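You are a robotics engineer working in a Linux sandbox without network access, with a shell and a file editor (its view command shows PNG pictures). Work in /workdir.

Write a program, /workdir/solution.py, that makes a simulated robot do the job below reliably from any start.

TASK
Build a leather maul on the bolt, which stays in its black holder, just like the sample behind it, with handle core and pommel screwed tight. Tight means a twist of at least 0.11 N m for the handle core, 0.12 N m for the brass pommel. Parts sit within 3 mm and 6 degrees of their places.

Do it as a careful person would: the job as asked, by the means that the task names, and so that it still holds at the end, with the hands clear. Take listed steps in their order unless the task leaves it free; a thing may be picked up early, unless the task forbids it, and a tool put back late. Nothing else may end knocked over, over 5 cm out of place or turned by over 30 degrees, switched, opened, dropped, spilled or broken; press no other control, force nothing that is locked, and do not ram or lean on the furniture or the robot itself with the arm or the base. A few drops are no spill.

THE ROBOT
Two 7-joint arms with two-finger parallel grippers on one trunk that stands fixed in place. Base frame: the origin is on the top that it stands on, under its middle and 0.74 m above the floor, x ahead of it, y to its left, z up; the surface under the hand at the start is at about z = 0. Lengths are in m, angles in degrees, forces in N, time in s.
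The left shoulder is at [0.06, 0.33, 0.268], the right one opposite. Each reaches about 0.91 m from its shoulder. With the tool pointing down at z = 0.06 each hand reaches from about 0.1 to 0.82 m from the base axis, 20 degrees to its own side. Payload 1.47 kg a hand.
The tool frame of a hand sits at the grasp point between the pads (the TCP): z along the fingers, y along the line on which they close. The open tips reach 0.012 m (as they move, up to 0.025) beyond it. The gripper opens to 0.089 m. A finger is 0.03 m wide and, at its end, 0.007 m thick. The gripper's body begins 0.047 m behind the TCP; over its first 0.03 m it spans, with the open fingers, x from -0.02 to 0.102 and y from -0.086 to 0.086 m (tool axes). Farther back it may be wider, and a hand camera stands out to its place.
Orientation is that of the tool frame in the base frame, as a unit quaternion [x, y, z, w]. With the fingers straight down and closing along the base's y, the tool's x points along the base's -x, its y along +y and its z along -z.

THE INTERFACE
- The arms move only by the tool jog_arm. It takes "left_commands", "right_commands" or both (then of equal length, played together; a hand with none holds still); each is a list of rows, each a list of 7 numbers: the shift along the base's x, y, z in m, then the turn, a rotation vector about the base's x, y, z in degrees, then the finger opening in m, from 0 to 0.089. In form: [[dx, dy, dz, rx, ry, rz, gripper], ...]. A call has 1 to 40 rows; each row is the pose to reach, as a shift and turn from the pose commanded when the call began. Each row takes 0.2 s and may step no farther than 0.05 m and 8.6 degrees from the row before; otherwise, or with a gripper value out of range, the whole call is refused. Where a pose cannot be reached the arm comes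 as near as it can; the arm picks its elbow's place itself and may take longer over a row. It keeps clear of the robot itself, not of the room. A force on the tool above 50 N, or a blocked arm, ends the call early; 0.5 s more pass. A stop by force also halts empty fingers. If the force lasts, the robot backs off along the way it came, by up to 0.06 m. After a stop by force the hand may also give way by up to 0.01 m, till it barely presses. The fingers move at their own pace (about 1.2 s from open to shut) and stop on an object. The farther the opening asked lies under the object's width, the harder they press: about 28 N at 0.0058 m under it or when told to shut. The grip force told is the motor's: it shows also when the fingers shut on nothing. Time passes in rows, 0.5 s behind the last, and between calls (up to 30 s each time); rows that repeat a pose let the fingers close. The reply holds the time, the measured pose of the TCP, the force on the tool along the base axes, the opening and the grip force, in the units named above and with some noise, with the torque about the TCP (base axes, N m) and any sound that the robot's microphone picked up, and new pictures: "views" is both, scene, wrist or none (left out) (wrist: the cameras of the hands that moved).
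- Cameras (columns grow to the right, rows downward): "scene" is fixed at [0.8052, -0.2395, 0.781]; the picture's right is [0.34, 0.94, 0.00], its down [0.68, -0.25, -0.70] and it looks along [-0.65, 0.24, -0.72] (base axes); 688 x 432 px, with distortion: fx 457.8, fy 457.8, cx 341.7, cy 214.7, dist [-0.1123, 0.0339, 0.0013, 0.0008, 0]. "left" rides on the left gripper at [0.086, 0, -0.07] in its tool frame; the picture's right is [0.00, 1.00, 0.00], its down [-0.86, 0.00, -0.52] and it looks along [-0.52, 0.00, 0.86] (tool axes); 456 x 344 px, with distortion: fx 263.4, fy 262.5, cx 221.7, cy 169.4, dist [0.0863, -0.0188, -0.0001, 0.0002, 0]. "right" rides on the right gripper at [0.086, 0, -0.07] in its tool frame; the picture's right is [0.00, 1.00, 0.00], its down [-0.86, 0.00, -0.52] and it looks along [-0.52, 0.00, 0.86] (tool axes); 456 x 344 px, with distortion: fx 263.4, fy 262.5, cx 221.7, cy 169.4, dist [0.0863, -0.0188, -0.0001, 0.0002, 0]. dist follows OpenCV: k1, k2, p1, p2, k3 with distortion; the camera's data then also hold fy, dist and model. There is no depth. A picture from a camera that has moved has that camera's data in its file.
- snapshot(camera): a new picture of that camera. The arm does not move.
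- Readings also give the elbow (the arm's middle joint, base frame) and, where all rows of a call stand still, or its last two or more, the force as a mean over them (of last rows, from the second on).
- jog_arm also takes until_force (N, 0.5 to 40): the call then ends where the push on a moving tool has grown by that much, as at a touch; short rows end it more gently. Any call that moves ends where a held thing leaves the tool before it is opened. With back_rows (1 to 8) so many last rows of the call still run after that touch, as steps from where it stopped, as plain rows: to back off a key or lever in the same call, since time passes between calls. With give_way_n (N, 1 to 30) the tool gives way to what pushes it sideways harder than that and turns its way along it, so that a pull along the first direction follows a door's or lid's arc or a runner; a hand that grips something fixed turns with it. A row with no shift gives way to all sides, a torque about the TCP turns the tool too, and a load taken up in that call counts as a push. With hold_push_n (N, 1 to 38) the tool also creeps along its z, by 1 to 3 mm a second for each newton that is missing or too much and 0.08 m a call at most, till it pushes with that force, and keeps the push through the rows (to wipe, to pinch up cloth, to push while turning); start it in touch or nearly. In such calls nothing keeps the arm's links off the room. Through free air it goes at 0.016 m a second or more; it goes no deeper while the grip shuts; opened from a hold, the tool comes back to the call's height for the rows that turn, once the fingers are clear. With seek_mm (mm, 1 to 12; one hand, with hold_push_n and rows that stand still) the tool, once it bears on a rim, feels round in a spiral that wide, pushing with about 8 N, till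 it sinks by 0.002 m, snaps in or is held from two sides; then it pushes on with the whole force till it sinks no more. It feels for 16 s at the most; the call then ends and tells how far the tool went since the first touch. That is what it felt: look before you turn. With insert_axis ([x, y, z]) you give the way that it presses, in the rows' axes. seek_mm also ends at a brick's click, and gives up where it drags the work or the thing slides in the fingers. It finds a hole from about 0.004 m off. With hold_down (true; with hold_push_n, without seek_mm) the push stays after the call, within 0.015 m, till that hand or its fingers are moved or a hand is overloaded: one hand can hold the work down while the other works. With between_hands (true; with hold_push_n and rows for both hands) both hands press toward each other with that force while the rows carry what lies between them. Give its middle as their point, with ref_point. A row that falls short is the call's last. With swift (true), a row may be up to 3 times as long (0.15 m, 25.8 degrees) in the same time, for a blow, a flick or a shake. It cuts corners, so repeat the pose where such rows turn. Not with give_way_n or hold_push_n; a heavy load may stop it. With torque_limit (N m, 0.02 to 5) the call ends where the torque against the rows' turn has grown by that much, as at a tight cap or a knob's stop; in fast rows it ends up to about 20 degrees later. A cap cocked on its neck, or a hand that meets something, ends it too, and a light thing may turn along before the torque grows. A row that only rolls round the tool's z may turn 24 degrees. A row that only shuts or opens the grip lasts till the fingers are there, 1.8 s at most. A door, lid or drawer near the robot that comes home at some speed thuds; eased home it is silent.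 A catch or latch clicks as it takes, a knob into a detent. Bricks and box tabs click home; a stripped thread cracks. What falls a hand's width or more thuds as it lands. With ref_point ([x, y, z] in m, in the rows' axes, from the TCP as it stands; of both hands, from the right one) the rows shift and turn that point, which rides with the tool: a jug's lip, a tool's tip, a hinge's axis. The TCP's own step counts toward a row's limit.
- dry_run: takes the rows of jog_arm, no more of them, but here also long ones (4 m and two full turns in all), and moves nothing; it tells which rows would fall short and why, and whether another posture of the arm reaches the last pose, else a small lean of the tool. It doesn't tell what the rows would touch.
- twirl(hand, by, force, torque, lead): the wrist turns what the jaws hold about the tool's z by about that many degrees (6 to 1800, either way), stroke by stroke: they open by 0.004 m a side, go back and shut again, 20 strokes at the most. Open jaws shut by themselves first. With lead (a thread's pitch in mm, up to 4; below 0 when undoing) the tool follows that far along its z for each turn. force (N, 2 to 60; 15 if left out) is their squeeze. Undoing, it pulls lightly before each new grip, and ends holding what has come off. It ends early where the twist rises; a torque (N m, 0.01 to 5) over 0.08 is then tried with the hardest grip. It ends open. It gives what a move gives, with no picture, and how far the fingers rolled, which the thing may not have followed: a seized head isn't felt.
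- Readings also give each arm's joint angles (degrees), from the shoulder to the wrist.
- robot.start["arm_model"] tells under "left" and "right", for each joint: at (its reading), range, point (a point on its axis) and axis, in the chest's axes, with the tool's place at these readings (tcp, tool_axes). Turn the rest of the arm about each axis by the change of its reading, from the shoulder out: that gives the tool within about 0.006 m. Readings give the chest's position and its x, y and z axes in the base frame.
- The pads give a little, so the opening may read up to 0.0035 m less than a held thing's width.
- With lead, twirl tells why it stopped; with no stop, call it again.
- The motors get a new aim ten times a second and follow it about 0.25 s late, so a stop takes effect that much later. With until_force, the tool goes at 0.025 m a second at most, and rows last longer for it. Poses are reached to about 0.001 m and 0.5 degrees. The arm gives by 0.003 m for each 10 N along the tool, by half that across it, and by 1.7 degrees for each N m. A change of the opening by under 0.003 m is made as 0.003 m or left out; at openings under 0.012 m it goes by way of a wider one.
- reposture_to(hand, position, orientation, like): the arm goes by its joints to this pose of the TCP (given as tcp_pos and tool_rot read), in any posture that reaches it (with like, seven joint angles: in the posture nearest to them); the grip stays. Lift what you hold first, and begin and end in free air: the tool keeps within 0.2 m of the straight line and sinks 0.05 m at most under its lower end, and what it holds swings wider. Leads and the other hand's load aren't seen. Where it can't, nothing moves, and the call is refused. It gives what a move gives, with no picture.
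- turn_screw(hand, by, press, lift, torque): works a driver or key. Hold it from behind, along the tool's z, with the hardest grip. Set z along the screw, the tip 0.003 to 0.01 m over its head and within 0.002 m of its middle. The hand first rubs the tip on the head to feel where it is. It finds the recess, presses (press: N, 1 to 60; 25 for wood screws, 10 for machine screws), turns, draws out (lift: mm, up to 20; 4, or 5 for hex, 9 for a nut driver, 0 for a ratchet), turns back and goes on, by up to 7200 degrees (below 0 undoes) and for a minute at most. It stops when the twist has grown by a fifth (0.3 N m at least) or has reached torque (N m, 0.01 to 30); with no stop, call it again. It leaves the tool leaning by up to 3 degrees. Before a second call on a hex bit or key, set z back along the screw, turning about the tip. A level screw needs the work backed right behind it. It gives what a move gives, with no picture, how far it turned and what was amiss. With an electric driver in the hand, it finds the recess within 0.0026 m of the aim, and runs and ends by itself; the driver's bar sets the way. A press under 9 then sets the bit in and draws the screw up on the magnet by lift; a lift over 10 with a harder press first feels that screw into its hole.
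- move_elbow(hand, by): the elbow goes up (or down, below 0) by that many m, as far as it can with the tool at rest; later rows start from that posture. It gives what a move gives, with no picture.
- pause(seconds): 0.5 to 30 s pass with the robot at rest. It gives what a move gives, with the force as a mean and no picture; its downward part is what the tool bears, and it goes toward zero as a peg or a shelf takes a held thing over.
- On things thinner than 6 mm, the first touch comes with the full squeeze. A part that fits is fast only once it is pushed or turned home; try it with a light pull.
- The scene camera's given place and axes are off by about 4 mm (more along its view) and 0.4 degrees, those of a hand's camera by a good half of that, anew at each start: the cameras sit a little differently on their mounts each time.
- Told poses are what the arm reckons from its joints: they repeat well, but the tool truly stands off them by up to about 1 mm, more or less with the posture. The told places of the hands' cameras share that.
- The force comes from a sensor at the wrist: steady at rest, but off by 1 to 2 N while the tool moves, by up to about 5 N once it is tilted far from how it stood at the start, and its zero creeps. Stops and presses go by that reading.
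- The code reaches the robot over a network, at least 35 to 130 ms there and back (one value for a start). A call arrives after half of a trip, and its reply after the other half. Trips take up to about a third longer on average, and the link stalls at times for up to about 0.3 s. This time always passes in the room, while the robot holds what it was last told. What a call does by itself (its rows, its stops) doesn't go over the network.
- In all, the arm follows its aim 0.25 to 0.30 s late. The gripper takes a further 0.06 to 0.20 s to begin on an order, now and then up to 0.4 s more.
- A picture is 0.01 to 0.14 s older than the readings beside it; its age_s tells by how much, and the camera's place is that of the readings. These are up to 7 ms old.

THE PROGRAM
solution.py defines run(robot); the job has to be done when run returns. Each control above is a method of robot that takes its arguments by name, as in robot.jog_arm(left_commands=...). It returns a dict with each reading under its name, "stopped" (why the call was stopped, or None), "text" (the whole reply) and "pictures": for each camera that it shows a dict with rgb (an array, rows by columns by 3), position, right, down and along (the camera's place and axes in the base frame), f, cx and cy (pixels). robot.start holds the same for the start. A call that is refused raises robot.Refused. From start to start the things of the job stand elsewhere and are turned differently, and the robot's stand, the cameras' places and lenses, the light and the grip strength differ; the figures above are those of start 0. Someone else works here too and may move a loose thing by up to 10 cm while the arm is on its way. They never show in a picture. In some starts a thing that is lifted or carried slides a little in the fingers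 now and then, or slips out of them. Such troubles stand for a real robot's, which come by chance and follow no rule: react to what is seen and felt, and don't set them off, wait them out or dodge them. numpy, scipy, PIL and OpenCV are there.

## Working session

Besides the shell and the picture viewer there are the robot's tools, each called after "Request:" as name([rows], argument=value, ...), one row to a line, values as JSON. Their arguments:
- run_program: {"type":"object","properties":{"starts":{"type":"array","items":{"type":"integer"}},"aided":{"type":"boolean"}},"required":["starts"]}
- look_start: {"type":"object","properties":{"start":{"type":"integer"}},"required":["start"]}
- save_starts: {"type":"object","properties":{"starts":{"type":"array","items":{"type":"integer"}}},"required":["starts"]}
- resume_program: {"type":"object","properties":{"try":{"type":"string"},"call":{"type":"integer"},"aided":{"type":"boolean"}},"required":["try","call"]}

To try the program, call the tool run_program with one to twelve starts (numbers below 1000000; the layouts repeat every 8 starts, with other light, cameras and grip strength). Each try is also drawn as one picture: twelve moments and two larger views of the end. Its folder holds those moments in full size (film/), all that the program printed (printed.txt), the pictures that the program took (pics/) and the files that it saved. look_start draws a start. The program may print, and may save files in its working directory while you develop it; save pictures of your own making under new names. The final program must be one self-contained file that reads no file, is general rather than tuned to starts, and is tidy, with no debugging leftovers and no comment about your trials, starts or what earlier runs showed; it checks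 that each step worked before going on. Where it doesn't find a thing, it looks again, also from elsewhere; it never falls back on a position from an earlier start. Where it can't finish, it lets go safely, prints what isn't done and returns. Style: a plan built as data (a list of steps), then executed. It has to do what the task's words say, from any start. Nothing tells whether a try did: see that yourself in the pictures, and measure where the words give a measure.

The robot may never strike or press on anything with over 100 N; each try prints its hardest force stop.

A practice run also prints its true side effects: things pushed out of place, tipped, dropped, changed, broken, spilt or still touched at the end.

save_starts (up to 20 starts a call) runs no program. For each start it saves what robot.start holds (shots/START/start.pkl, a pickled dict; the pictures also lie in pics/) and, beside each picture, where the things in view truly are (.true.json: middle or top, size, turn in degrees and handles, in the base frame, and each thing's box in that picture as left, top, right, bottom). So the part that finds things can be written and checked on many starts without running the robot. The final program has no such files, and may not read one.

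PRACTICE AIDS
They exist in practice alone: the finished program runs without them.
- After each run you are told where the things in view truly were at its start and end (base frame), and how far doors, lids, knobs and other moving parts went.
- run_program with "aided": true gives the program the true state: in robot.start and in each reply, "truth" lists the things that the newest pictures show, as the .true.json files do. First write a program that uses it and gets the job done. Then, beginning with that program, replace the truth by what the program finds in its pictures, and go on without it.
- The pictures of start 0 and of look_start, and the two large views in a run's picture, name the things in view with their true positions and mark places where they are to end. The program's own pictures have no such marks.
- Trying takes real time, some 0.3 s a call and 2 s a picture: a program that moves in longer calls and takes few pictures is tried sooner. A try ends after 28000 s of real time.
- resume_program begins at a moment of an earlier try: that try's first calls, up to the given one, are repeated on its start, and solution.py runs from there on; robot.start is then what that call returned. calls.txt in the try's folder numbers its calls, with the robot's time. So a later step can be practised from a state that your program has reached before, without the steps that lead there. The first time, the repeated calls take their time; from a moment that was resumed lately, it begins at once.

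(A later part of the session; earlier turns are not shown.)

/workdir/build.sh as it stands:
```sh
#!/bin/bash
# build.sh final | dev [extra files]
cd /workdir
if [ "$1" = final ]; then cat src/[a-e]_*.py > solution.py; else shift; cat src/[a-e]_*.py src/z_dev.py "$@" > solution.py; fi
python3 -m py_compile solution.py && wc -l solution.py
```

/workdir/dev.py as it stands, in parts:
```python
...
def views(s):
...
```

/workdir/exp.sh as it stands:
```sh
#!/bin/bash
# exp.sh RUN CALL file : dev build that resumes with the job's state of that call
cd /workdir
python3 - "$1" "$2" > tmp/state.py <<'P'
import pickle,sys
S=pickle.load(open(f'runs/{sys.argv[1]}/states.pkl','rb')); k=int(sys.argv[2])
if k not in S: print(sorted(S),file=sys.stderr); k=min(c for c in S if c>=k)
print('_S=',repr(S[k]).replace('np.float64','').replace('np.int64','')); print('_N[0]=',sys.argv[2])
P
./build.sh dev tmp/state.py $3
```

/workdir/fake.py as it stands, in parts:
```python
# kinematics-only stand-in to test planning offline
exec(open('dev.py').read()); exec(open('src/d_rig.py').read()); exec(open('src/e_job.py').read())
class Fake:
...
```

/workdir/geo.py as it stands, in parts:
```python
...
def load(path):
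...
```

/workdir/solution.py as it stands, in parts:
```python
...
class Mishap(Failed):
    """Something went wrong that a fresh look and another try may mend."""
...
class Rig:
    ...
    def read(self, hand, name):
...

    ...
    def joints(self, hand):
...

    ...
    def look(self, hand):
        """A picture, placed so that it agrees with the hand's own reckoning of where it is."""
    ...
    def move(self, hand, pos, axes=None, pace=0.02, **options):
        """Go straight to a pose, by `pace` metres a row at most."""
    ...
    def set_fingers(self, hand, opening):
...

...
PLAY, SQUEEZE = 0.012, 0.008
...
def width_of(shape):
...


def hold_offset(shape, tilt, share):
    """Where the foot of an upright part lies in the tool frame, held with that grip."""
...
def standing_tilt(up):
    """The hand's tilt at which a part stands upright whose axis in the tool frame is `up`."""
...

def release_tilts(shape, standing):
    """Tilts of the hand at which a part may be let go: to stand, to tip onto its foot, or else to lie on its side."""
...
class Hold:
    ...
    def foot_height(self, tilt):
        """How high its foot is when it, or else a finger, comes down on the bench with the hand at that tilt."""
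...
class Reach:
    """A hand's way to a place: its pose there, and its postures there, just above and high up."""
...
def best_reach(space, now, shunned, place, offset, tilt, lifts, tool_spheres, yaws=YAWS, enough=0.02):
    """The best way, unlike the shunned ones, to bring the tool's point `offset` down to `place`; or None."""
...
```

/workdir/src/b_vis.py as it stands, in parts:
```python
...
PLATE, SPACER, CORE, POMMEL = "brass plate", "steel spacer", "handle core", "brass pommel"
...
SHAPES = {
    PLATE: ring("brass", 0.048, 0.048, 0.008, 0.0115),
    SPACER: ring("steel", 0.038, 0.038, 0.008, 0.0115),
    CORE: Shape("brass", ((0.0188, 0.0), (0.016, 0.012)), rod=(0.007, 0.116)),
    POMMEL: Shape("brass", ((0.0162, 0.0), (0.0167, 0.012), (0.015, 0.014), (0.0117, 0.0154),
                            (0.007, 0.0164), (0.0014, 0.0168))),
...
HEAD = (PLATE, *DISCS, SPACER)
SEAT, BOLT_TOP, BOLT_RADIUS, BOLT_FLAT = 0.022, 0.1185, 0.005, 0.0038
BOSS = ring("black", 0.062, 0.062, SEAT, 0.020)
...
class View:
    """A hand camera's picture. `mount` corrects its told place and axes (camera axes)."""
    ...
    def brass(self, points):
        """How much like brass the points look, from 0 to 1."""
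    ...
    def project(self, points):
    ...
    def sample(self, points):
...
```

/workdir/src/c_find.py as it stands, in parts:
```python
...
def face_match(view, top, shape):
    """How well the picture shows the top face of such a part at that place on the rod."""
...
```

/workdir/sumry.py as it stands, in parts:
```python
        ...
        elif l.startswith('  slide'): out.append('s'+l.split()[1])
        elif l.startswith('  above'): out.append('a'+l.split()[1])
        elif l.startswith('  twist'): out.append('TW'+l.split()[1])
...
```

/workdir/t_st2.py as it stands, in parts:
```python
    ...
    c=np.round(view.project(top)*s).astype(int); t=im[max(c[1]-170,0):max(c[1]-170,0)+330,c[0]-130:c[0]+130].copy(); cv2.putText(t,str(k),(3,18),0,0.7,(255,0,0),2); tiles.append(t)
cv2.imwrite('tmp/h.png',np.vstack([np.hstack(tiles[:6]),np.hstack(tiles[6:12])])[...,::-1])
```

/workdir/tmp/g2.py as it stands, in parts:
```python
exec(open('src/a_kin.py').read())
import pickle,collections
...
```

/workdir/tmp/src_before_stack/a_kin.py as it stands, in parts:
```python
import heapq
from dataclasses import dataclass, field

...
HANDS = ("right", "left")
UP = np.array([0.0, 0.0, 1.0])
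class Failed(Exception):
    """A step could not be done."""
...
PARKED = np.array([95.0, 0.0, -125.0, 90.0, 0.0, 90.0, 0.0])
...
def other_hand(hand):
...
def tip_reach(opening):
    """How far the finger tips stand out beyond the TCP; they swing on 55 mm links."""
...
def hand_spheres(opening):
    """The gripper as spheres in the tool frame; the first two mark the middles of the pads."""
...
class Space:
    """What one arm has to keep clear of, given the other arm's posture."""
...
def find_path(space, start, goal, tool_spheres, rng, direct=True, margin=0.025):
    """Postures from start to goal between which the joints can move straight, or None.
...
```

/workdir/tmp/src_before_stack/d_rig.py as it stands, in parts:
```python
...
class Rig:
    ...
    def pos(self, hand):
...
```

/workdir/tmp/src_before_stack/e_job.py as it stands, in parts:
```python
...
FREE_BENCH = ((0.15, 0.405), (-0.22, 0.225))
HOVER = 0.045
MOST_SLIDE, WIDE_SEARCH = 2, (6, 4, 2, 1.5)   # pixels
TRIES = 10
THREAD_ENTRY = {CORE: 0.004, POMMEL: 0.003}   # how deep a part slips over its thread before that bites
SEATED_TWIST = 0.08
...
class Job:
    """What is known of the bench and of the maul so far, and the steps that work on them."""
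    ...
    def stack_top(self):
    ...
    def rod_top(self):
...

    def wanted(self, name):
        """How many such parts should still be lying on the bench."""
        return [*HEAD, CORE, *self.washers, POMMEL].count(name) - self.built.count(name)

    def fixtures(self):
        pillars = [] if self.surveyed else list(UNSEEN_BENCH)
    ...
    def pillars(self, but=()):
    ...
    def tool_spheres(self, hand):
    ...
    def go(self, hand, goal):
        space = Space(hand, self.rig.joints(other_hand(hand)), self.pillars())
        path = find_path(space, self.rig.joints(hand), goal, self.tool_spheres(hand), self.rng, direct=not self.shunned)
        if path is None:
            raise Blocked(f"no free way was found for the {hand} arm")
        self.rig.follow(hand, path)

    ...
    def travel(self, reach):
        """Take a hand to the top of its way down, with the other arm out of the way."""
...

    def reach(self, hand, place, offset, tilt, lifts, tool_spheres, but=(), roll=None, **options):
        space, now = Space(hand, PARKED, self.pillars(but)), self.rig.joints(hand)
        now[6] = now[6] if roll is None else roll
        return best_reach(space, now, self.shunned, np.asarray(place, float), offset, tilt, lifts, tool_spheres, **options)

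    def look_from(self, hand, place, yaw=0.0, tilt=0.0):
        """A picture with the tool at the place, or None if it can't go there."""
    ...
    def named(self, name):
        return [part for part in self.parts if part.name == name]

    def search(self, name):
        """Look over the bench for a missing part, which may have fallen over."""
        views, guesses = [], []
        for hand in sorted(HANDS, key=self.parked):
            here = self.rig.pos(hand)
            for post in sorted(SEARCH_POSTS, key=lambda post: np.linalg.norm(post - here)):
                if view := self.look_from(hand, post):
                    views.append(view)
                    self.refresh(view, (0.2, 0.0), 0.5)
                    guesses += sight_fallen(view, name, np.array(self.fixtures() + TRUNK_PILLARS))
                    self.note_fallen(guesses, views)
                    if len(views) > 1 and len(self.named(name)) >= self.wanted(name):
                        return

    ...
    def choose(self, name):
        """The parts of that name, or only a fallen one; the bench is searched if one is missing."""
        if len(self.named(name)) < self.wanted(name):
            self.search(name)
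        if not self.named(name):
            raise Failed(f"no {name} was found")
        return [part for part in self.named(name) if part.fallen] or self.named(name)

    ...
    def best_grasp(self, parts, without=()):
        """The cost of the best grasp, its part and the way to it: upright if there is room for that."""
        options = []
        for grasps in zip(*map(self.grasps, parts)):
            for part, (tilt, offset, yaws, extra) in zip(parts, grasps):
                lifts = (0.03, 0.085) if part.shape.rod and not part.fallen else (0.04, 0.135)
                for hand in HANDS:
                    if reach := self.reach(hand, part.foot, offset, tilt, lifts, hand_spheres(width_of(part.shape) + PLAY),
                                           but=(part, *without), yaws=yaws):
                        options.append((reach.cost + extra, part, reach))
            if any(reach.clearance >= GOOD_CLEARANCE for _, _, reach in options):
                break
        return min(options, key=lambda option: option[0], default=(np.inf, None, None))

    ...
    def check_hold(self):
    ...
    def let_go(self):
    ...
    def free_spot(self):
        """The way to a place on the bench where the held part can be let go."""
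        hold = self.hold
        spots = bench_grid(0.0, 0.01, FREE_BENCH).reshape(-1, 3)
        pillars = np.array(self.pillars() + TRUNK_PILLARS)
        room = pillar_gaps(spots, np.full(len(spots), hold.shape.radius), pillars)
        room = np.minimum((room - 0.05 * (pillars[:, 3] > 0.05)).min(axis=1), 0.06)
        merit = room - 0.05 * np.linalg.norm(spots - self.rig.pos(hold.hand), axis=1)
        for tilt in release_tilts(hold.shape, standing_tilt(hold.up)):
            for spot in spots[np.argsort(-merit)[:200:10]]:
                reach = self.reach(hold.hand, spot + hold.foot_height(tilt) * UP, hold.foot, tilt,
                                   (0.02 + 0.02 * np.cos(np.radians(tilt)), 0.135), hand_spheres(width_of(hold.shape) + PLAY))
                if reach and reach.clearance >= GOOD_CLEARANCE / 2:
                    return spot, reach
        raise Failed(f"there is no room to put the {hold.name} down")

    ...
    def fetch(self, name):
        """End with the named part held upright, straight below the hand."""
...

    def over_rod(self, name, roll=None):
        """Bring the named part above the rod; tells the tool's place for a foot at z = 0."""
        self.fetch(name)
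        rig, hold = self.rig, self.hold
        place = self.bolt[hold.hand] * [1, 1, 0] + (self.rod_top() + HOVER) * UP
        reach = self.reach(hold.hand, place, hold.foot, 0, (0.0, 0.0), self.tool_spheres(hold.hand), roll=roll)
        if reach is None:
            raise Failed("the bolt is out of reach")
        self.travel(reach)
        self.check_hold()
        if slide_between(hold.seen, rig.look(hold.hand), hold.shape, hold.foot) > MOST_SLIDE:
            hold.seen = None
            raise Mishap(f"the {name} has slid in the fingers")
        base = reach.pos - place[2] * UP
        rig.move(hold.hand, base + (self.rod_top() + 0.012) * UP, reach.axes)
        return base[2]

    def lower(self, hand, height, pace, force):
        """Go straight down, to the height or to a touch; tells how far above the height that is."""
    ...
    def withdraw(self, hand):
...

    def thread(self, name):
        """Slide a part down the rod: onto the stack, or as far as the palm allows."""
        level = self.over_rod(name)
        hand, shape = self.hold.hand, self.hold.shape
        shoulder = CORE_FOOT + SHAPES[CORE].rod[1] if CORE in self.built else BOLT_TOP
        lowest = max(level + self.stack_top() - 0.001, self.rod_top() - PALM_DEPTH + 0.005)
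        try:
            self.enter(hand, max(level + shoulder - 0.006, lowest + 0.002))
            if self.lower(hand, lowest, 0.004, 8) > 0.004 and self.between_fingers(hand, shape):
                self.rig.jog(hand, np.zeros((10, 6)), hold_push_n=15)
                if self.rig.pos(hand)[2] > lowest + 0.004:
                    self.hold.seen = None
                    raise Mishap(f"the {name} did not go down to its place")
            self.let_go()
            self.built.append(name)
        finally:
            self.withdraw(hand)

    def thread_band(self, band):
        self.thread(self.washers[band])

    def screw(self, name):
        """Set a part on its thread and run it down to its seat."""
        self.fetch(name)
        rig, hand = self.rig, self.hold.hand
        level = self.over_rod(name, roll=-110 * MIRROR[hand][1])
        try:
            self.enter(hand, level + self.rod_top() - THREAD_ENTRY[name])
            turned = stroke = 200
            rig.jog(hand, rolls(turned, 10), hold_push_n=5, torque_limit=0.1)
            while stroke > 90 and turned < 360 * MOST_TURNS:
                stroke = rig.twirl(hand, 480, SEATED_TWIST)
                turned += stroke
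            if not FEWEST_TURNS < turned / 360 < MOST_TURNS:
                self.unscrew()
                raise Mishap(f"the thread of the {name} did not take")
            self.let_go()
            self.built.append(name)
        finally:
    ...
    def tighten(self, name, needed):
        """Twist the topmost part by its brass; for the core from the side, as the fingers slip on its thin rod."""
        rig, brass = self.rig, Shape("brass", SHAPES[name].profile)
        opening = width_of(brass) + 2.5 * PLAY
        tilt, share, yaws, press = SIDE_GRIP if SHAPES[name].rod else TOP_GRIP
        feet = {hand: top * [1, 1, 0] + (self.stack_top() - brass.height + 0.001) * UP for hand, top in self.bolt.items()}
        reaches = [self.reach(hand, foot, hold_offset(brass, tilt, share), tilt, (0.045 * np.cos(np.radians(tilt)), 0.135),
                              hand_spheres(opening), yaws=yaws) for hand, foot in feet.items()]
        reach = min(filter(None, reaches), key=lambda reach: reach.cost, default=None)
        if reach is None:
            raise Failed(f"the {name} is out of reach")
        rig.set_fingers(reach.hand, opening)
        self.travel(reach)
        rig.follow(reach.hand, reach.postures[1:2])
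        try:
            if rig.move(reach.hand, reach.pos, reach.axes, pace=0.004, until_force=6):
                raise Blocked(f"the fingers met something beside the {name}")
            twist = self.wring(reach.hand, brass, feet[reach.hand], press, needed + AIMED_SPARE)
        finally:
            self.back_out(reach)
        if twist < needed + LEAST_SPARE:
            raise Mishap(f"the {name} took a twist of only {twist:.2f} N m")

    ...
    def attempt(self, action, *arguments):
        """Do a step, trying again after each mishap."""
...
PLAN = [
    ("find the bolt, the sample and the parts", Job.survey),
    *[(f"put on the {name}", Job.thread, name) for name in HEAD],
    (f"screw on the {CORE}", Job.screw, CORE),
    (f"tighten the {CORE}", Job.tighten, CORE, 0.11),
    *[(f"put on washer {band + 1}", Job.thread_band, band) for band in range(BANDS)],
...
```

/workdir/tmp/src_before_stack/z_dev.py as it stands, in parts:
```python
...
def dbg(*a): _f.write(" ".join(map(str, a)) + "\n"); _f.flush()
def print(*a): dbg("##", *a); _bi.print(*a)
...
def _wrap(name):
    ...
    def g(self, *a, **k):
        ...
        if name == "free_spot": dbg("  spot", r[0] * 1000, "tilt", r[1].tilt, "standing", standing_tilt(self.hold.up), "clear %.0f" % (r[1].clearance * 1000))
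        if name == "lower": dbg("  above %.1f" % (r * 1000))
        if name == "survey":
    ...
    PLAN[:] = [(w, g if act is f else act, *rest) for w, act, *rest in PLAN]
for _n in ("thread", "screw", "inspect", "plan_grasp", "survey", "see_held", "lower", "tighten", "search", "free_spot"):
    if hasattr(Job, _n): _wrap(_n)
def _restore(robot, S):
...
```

```bash
cd /workdir && python3 - <<'EOF'
def sub(path, old, new):
    s=open(path).read(); assert s.count(old)==1,(path,old,s.count(old)); open(path,'w').write(s.replace(old,new))
E='src/e_job.py'
sub(E,'''    def over_rod(self, name, roll=None):
        """Bring the named part above the rod; tells the tool's place for a foot at z = 0."""
        self.fetch(name)
        rig, hold = self.rig, self.hold
        place = self.bolt[hold.hand] * [1, 1, 0] + (self.rod_top() + HOVER) * UP
        reach = self.reach(hold.hand, place, hold.foot, 0, (0.0, 0.0), self.tool_spheres(hold.hand), roll=roll)
        if reach is None:
            raise Failed("the bolt is out of reach")
        self.travel(reach)
        self.check_hold()
''','''    def on_axis(self, hand, height):
        return self.bolt[hand] * [1, 1, 0] + height * UP

    def hover(self, hand, offset, roll=None):
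        """Bring the tool's point `offset` above the rod."""
        place = self.on_axis(hand, self.rod_top() + HOVER)
        reach = self.reach(hand, place, offset, 0, (0.0, 0.0), self.tool_spheres(hand), roll=roll)
        if reach is None:
            raise Failed("the bolt is out of reach")
        self.travel(reach)
        return reach

    def over_rod(self, name, roll=None):
        """Bring the named part just above the rod; tells the tool's height for a foot at z = 0."""
        self.fetch(name)
        rig, hold = self.rig, self.hold
        reach = self.hover(hold.hand, hold.foot, roll)
        self.check_hold()
''')
sub(E,'''        base = reach.pos - place[2] * UP
        rig.move(hold.hand, base + (self.rod_top() + 0.012) * UP, reach.axes)
        return base[2]
''','''        rig.move(hold.hand, reach.pos - (HOVER - 0.012) * UP, reach.axes)
        return hold.foot[2]
''')
sub(E,'''    def thread(self, name):
        """Slide a part down the rod: onto the stack, or as far as the palm allows."""
''','''    def slide_on(self, name):
        """Slide a part down the rod: onto the stack, or as far as the palm allows."""
''')
sub(E,'''                    raise Mishap(f"the {name} did not go down to its place")
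            self.let_go()
            self.built.append(name)
        finally:
            self.withdraw(hand)

''','''                    raise Mishap(f"the {name} did not go down to its place")
            self.let_go()
        finally:
            self.withdraw(hand)

    def stack_lead(self, name):
        """How much better the hovering hand sees the stack with the named part than without it."""
        view, top = self.rig.look(self.course.hand), self.on_axis(self.course.hand, self.stack_top())
        part, below = SHAPES[name], SHAPES[self.built[-1]] if self.built else BOSS
        return face_match(view, top + part.height * UP, part) - face_match(view, top, below)

    def slipped_on(self, name):
        """Whether a missing part has left the fingers over the rod and is on the stack already."""
        if self.hold or not self.missing(name):
            return False
        self.hover(self.course.hand, 0.025 * UP)
        return self.stack_lead(name) > CLEAR_LEAD

    def thread(self, name):
        if not self.slipped_on(name):
            self.slide_on(name)
            if self.stack_lead(name) < -CLEAR_LEAD:
                raise Mishap(f"the {name} is not on the stack")
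        self.built.append(name)

''')
sub(E,'''    def wanted(self, name):
        """How many such parts should still be lying on the bench."""
        return [*HEAD, CORE, *self.washers, POMMEL].count(name) - self.built.count(name)

''','')
sub(E,'''        return [part for part in self.parts if part.name == name]

''','''        return [part for part in self.parts if part.name == name]

    def missing(self, name):
        """Whether fewer such parts are known than should still be lying on the bench."""
        return len(self.named(name)) + self.built.count(name) < [*HEAD, CORE, *self.washers, POMMEL].count(name)

''')
sub(E,'len(views) > 1 and len(self.named(name)) >= self.wanted(name)','len(views) > 1 and not self.missing(name)')
sub(E,'if len(self.named(name)) < self.wanted(name):','if self.missing(name):')
sub(E,'TRIES = 10\n','CLEAR_LEAD = 0.04\nTRIES = 10\n')
sub(E,'''        space = Space(hand, self.rig.joints(other_hand(hand)), self.pillars())
        path = find_path(space, self.rig.joints(hand), goal, self.tool_spheres(hand), self.rng, direct=not self.shunned)
''','''        space, start = Space(hand, self.rig.joints(other_hand(hand)), self.pillars()), self.rig.joints(hand)
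        path = find_path(space, start, goal, self.tool_spheres(hand), self.rng, direct=not self.shunned)
''')
sub(E,'''    def reach(self, hand, place, offset, tilt, lifts, tool_spheres, but=(), roll=None, **options):
        space, now = Space(hand, PARKED, self.pillars(but)), self.rig.joints(hand)
        now[6] = now[6] if roll is None else roll
        return best_reach(space, now, self.shunned, np.asarray(place, float), offset, tilt, lifts, tool_spheres, **options)
''','''    def reach(self, hand, place, offset, tilt, lifts, tool_spheres, but=(), roll=None, **options):
        """The best way to the place, with the wrist near `roll` if that is given; or None."""
        space, now = Space(hand, PARKED, self.pillars(but)), self.rig.joints(hand)
        now[6] = now[6] if roll is None else roll
        return best_reach(space, now, self.shunned, np.array(place), offset, tilt, lifts, tool_spheres, **options)
''')
sub(E,'''                for hand in HANDS:
                    if reach := self.reach(hand, part.foot, offset, tilt, lifts, hand_spheres(width_of(part.shape) + PLAY),
                                           but=(part, *without), yaws=yaws):
''','''                spheres = hand_spheres(width_of(part.shape) + PLAY)
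                for hand in HANDS:
                    if reach := self.reach(hand, part.foot, offset, tilt, lifts, spheres, (part, *without), yaws=yaws):
''')
sub(E,'''        for tilt in release_tilts(hold.shape, standing_tilt(hold.up)):
            for spot in spots[np.argsort(-merit)[:200:10]]:
                reach = self.reach(hold.hand, spot + hold.foot_height(tilt) * UP, hold.foot, tilt,
                                   (0.02 + 0.02 * np.cos(np.radians(tilt)), 0.135), hand_spheres(width_of(hold.shape) + PLAY))
''','''        spheres = hand_spheres(width_of(hold.shape) + PLAY)
        for tilt in release_tilts(hold.shape, standing_tilt(hold.up)):
            lifts = (0.02 + 0.02 * np.cos(np.radians(tilt)), 0.135)
            for spot in spots[np.argsort(-merit)[:200:10]]:
                reach = self.reach(hold.hand, spot + hold.foot_height(tilt) * UP, hold.foot, tilt, lifts, spheres)
''')
sub(E,'''        feet = {hand: top * [1, 1, 0] + (self.stack_top() - brass.height + 0.001) * UP for hand, top in self.bolt.items()}
        reaches = [self.reach(hand, foot, hold_offset(brass, tilt, share), tilt, (0.045 * np.cos(np.radians(tilt)), 0.135),
                              hand_spheres(opening), yaws=yaws) for hand, foot in feet.items()]
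''','''        offset, lifts = hold_offset(brass, tilt, share), (0.045 * np.cos(np.radians(tilt)), 0.135)
        feet = {hand: self.on_axis(hand, self.stack_top() - brass.height + 0.001) for hand in HANDS}
        reaches = [self.reach(hand, feet[hand], offset, tilt, lifts, hand_spheres(opening), yaws=yaws)
                   for hand in HANDS]
''')
sub('src/a_kin.py','import heapq\n','''"""Build a leather maul on its bolt, like the sample behind it.

The hand cameras find the bolt and the loose parts and read the order of the washers off the sample.
Then the steps of PLAN, at the end of this file, are done one by one. Each step checks its own result
and is tried again, after a fresh look, if a part was moved, slid in the fingers or fell.

Lengths are in m, angles in degrees, forces in N and twists in N m.
"""
import heapq
''')
s=open('src/b_vis.py').read()
if not s.startswith('\n\n'): open('src/b_vis.py','w').write('\n'+s)
sub('src/z_dev.py','''        if name == "lower":''','''        if name == "stack_lead": dbg("  lead %.2f" % r)
        if name == "lower":''')
sub('src/z_dev.py','"search", "free_spot"):\n    if hasattr','"search", "free_spot", "stack_lead"):\n    if hasattr')
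sub('sumry.py',"        elif l.startswith('  above')","        elif l.startswith('  lead'): out.append('L'+l.split()[1])\n        elif l.startswith('  above')")
EOF
./build.sh final; awk 'length>120{print FILENAME":"FNR": "length}' solution.py; grep -n "wanted" solution.py; sed -n 312,322p solution.py
cat > tmp/e7.py <<'EOF'
def _experiment(robot):
    j = _restore(robot, _S)
    j.course = Reach("right", 0, 0, 0, np.zeros(3), np.zeros((3, 7)), 0, 0)
    hv = Job.hover; n = [0]
    def drop(self, hand, offset, roll=None):
        r = hv(self, hand, offset, roll)
        if self.hold:
            n[0] += 1
            if n[0] in (1, 3): self.rig.set_fingers(hand, 0.045); self.rig.set_fingers(hand, 0.024)
        return r
    Job.hover = drop
    k = len(j.built) + 2
    for words, *step in PLAN[k:k + 3]:
        j.attempt(*step)
    print(j.built[8:])
EOF
./exp.sh 027_start32 267 tmp/e7.py
```

```text
1757 solution.py
                heapq.heappush(queue, (spent + cost[node, i] + ahead, spent + cost[node, i], i, node))
    return [goal] if line_clear(start, goal) else None


# --------------------------------------------------------------------------------------------
# The parts
# --------------------------------------------------------------------------------------------

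@dataclass(frozen=True)
class Shape:
    """A turned part: (radius, height) from its foot up, its bore, and a rod on top."""
1871 solution.py
```

Request:
resume_program(try="027_start32", call=267)

```text
start 32: the program ran to its end; ended at 1242 s after 145 calls; force stops 0; side effects: none; picture: runs/034_start32/film.png
truly, at the start (base frame, m): wide brass plate middle [0.24, -0.314, 0.004], turned 92.0 degrees; largest rawhide disc middle [0.234, -0.114, 0.007], turned 112.0 degrees; large rawhide disc middle [0.138, -0.096, 0.007], turned 60.0 degrees; middling rawhide disc middle [0.106, -0.215, 0.007], turned 57.0 degrees; small rawhide disc middle [0.336, -0.086, 0.007], turned 126.0 degrees; smallest rawhide disc middle [0.208, -0.199, 0.007], turned 72.0 degrees; steel spacer middle [0.351, -0.321, 0.004], turned 129.0 degrees; leather washer middle [0.101, 0.114, 0.005], turned 100.0 degrees; leather washer middle [0.356, 0.021, 0.005], turned 120.0 degrees; leather washer middle [0.119, 0.179, 0.005], turned 95.0 degrees; leather washer middle [0.333, 0.329, 0.005], turned 92.0 degrees; leather washer middle [0.242, 0.103, 0.005], turned 126.0 degrees; leather washer middle [0.15, 0.245, 0.005], turned 68.0 degrees; leather washer middle [0.373, 0.21, 0.005], turned 88.0 degrees; leather washer middle [0.33, 0.275, 0.005], turned 105.0 degrees; leather washer middle [0.253, 0.242, 0.005], turned 110.0 degrees
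truly, at the end (base frame, m): wide brass plate middle [0.225, 0.0, 0.026], turned 93.0 degrees; largest rawhide disc middle [0.225, 0.0, 0.037], turned 114.0 degrees; large rawhide disc middle [0.224, 0.0, 0.051], turned 72.0 degrees; middling rawhide disc middle [0.225, 0.0, 0.065], turned 74.0 degrees; small rawhide disc middle [0.225, 0.0, 0.079], turned 118.0 degrees; smallest rawhide disc middle [0.225, 0.0, 0.093], turned 80.0 degrees; steel spacer middle [0.225, 0.0, 0.104], turned 124.0 degrees; leather washer middle [0.101, 0.114, 0.005], turned 100.0 degrees; leather washer middle [0.225, 0.0, 0.134], turned 140.0 degrees; leather washer middle [0.225, 0.0, 0.144], turned 80.0 degrees; leather washer middle [0.333, 0.329, 0.005], turned 92.0 degrees; leather washer middle [0.242, 0.103, 0.005], turned 126.0 degrees; leather washer middle [0.15, 0.245, 0.005], turned 68.0 degrees; leather washer middle [0.373, 0.21, 0.005], turned 88.0 degrees; leather washer middle [0.225, 0.0, 0.163], turned 100.0 degrees; leather washer middle [0.225, 0.0, 0.153], turned 101.0 degrees
the tan washer has slipped out of the fingers; trying again
the brown washer, or something near it, is not where it was; trying again
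the brown washer has slipped out of the fingers; trying again
['black washer', 'tan washer', 'brown washer', 'brown washer']
```

```bash
cd /workdir && python3 sumry.py 034_start32
```

```text
# 034_start32

tan was@267: G(356,21)r t0 c20 <<the tan washer has slipped out of the fingers>> 
tan was@283: L0.40 
brown w@285: G(123,173)r t0 c20 <<er, or something near it, is not where it was>> 
brown w@288: G(119,179)r t0 c20 s0 a-0.1 a0.1 L0.34 
brown w@306: G(253,242)r t0 c20 <<e brown washer has slipped out of the fingers>> 
brown w@322: L-0.28 
brown w@324: G(330,276)r t0 c20 s1 a0.1 a0.3 L0.02 <<'tan washer', 'brown washer', 'brown washer']>>
```

```bash
cd /workdir && cat > t_st5.py <<'EOF'
from t_st import *
V=[v for v in pickle.load(open('runs/034_start32/views.pkl','rb')) if v['by'] in('over_rod','stack_lead')]
tiles=[]
for v in V:
    view=View(v['pic'],v['gap'],v['mount'],v['wood']); xy=v['bolt'][v['hand']]*[1,1,0]
    top=xy+(SEAT+sum(SHAPES[n].height for n in v['built']))*UP
    s=2.2; im=cv2.resize(v['pic']['rgb'],None,fx=s,fy=s,interpolation=cv2.INTER_CUBIC)
    c=np.round(view.project(top)*s).astype(int); t=im[max(c[1]-100,0):max(c[1]-100,0)+360,c[0]-120:c[0]+120].copy(); cv2.putText(t,str(v['n'])+v['by'][:5],(3,18),0,0.7,(255,0,0),2); tiles.append(t)
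cv2.imwrite('tmp/h.png',np.hstack(tiles)[...,::-1])
EOF
python3 t_st5.py; grep -A14 "^  slide 1" runs/034_start32/dbg.txt | cut -c1-250
```

```text
  slide 1
407 1230.4 jog_a r [225.4  -0.3 273.5] [ 61 -21   2 130   1  71  -8] F [ 0.3 -0.6  0.3] T [ 60  50 -10] g 32.0/28 {n: 2, d: [0.0, -0.0, -33.0, 0.0, -0.0, -0.0, 24.0]} 
408 1234.8 jog_a r [225.1  -0.1 245.5] [ 60 -20   3 134   1  66  -8] F [ 0.  -0.5  0.1] T [ 60   0 -10] g 32.0/27 {until_force: 4, n: 19, d: [0.0, 0.0, -28.0, 0.0, 0.0, 0.0, 24.0]} 
  above 0.1
409 1238.2 jog_a r [225.1  -0.  192.3] [ 60 -17   3 141   1  56  -8] F [ 0.1 -0.6  0.3] T [ 80  20 -20] g 32.0/27 {until_force: 8, n: 14, d: [0.0, 0.0, -53.4, 0.0, 0.0, 0.0, 24.0]} 
  above 0.3
410 1239.7 jog_a r [225.   -0.  192.2] [ 60 -17   3 141   1  56  -8] F [ 0.1 -0.4  0.2] T [ 30  30 -20] g 43.9/0 {n: 2, d: [0.0, 0.0, 0.0, 0.0, 0.0, 0.0, 44.0]} 
411 1241.5 jog_a r [224.6   0.4 303. ] [ 62 -22   2 126   1  75  -7] F [-0.1 -0.4  0. ] T [ 30 -10 -10] g 43.9/0 {n: 6, d: [0.0, 0.0, 110.5, 0.0, 0.0, 0.0, 44.0]} 
412 snap right
  lead 0.02
## ['black washer', 'tan washer', 'brown washer', 'brown washer']
end real 2103
```

View /workdir/tmp/h.png

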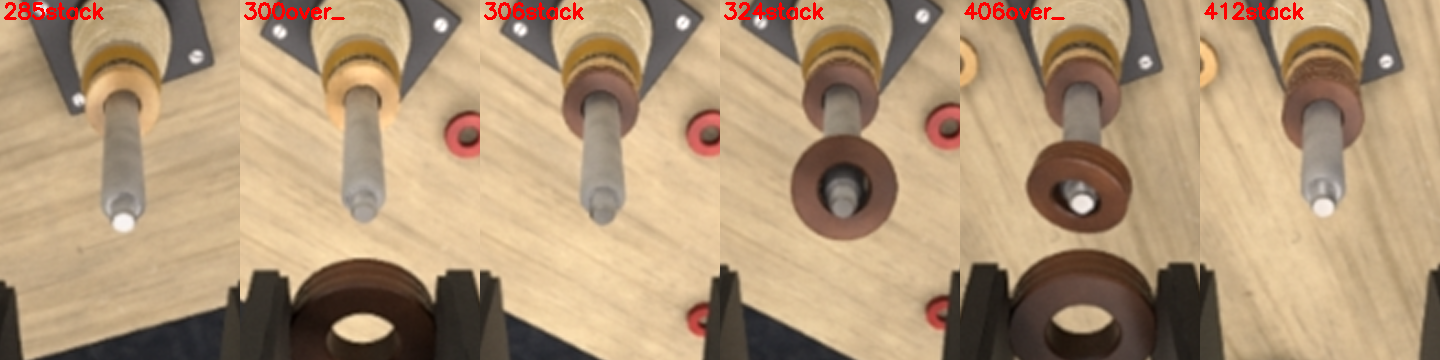

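```bash
cd /workdir && python3 - <<'EOF'
def sub(path, old, new):
    s=open(path).read(); assert s.count(old)==1,(path,old,s.count(old)); open(path,'w').write(s.replace(old,new))
E='src/e_job.py'
sub(E,'''        """Whether a missing part has left the fingers over the rod and is on the stack already."""
        if self.hold or not self.missing(name):
            return False
        self.hover(self.course.hand, 0.025 * UP)
        return self.stack_lead(name) > CLEAR_LEAD
''','''        """Whether a part that was lost over the rod is on the stack, after a nudge in case it hangs on the tip."""
        hand = self.course.hand
        if self.hold or not self.missing(name) or np.hypot(*(self.rig.pos(hand) - self.bolt[hand])[:2]) > 0.04:
            return False
        self.rig.set_fingers(hand, ASTRIDE_ROD)
        self.hover(hand, tip_reach(ASTRIDE_ROD) * UP)
        self.lower(hand, self.rod_top() + tip_reach(ASTRIDE_ROD) - 0.008, 0.003, 3)
        self.withdraw(hand)
        return self.stack_lead(name) > CLEAR_LEAD
''')
sub(E,'HOVER = 0.045\n','HOVER, ASTRIDE_ROD = 0.045, 0.020\n')
sub('tmp/e7.py','if n[0] in (1, 3):','if n[0] != 2:')
sub('tmp/e7.py','PLAN[k:k + 3]','PLAN[k:k + 5]')
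sub('tmp/e7.py','    Job.hover = drop\n','    Job.hover = drop\n    def no(self, name): raise Failed("search")\n    Job.search = no\n')
EOF
./exp.sh 027_start32 267 tmp/e7.py
```

```text
1877 solution.py
```

Request:
resume_program(try="027_start32", call=267)

```text
start 32: the program ran to its end; ended at 732 s after 112 calls; force stops 0; side effects: none; picture: runs/035_start32/film.png
truly, at the start (base frame, m): wide brass plate middle [0.24, -0.314, 0.004], turned 92.0 degrees; largest rawhide disc middle [0.234, -0.114, 0.007], turned 112.0 degrees; large rawhide disc middle [0.138, -0.096, 0.007], turned 60.0 degrees; middling rawhide disc middle [0.106, -0.215, 0.007], turned 57.0 degrees; small rawhide disc middle [0.336, -0.086, 0.007], turned 126.0 degrees; smallest rawhide disc middle [0.208, -0.199, 0.007], turned 72.0 degrees; steel spacer middle [0.351, -0.321, 0.004], turned 129.0 degrees; leather washer middle [0.101, 0.114, 0.005], turned 100.0 degrees; leather washer middle [0.356, 0.021, 0.005], turned 120.0 degrees; leather washer middle [0.119, 0.179, 0.005], turned 95.0 degrees; leather washer middle [0.333, 0.329, 0.005], turned 92.0 degrees; leather washer middle [0.242, 0.103, 0.005], turned 126.0 degrees; leather washer middle [0.15, 0.245, 0.005], turned 68.0 degrees; leather washer middle [0.373, 0.21, 0.005], turned 88.0 degrees; leather washer middle [0.33, 0.275, 0.005], turned 105.0 degrees; leather washer middle [0.253, 0.242, 0.005], turned 110.0 degrees
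truly, at the end (base frame, m): wide brass plate middle [0.225, 0.0, 0.026], turned 93.0 degrees; largest rawhide disc middle [0.225, 0.0, 0.037], turned 114.0 degrees; large rawhide disc middle [0.224, 0.0, 0.051], turned 72.0 degrees; middling rawhide disc middle [0.225, 0.0, 0.065], turned 74.0 degrees; small rawhide disc middle [0.225, 0.0, 0.079], turned 118.0 degrees; smallest rawhide disc middle [0.225, 0.0, 0.093], turned 80.0 degrees; steel spacer middle [0.225, 0.0, 0.104], turned 124.0 degrees; leather washer middle [0.101, 0.114, 0.005], turned 100.0 degrees; leather washer middle [0.225, 0.001, 0.134], turned 131.0 degrees; leather washer middle [0.225, 0.0, 0.144], turned 82.0 degrees; leather washer middle [0.333, 0.329, 0.005], turned 92.0 degrees; leather washer middle [0.242, 0.103, 0.005], turned 126.0 degrees; leather washer middle [0.15, 0.245, 0.005], turned 68.0 degrees; leather washer middle [0.225, 0.0, 0.163], turned 75.0 degrees; leather washer middle [0.33, 0.275, 0.005], turned 105.0 degrees; leather washer middle [0.225, 0.0, 0.153], turned 112.0 degrees
the tan washer has slipped out of the fingers; trying again
the brown washer, or something near it, is not where it was; trying again
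the brown washer has slipped out of the fingers; trying again
the red washer has slipped out of the fingers; trying again
the tan washer has slipped out of the fingers; trying again
['black washer', 'tan washer', 'brown washer', 'brown washer', 'red washer', 'tan washer']
```

```bash
cd /workdir && python3 sumry.py 035_start32; grep "until_force: 3" runs/035_start32/dbg.txt | cut -c1-260
```

```text
# 035_start32

tan was@267: G(356,21)r t0 c20 <<the tan washer has slipped out of the fingers>> 
tan was@283: a-0.3 L0.36 
brown w@288: G(123,173)r t0 c20 <<er, or something near it, is not where it was>> 
brown w@292: G(119,179)r t0 c20 s0 a-0.4 a0.5 L0.30 
brown w@310: G(253,242)r t0 c20 <<e brown washer has slipped out of the fingers>> 
brown w@326: a-0.1 L0.27 
red was@331: G(373,210)r t0 c20 <<the red washer has slipped out of the fingers>> 
red was@348: a-0.4 L0.52 
tan was@353: G(138,2)r t0 c13 <<the tan washer has slipped out of the fingers>> 
tan was@374: a0.0 L0.35 <<, 'brown washer', 'red washer', 'tan washer']>>
286 574.5 jog_a r [225.1  -0.2 250.7] [ 63 -20   1 134   0  67 -97] F [-0.2  0.   0.2] T [-10 -30 -10] g 20.1/0 {until_force: 3, n: 18, d: [0.0, 0.0, -53.0, 0.0, 0.0, 0.0, 20.0]} 
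329 651.1 jog_a r [225.1  -0.5 250.9] [  62  -20    1  134    0   67 -152] F [-0.1  0.   0.3] T [-10 -10 -20] g 19.7/0 {until_force: 3, n: 18, d: [0.0, 0.0, -53.0, 0.0, 0.0, 0.0, 20.0]} 
351 686.8 jog_a r [225.5  -0.1 250.6] [  62  -20    1  133    0   67 -152] F [ 0.1 -0.2  0.2] T [ 10  10 -10] g 20.1/0 {until_force: 3, n: 18, d: [0.0, 0.0, -53.0, 0.0, 0.0, 0.0, 20.0]} 
377 730.3 jog_a r [225.   -0.2 251. ] [ -66   29  136  133  -21   71 -118] F [0.1 0.1 0.1] T [-20  10 -10] g 19.7/0 {until_force: 3, n: 18, d: [0.0, 0.0, -53.0, 0.0, 0.0, 0.0, 20.0]} 
```

```bash
cd /workdir && ./build.sh dev
```

```text
1858 solution.py
```

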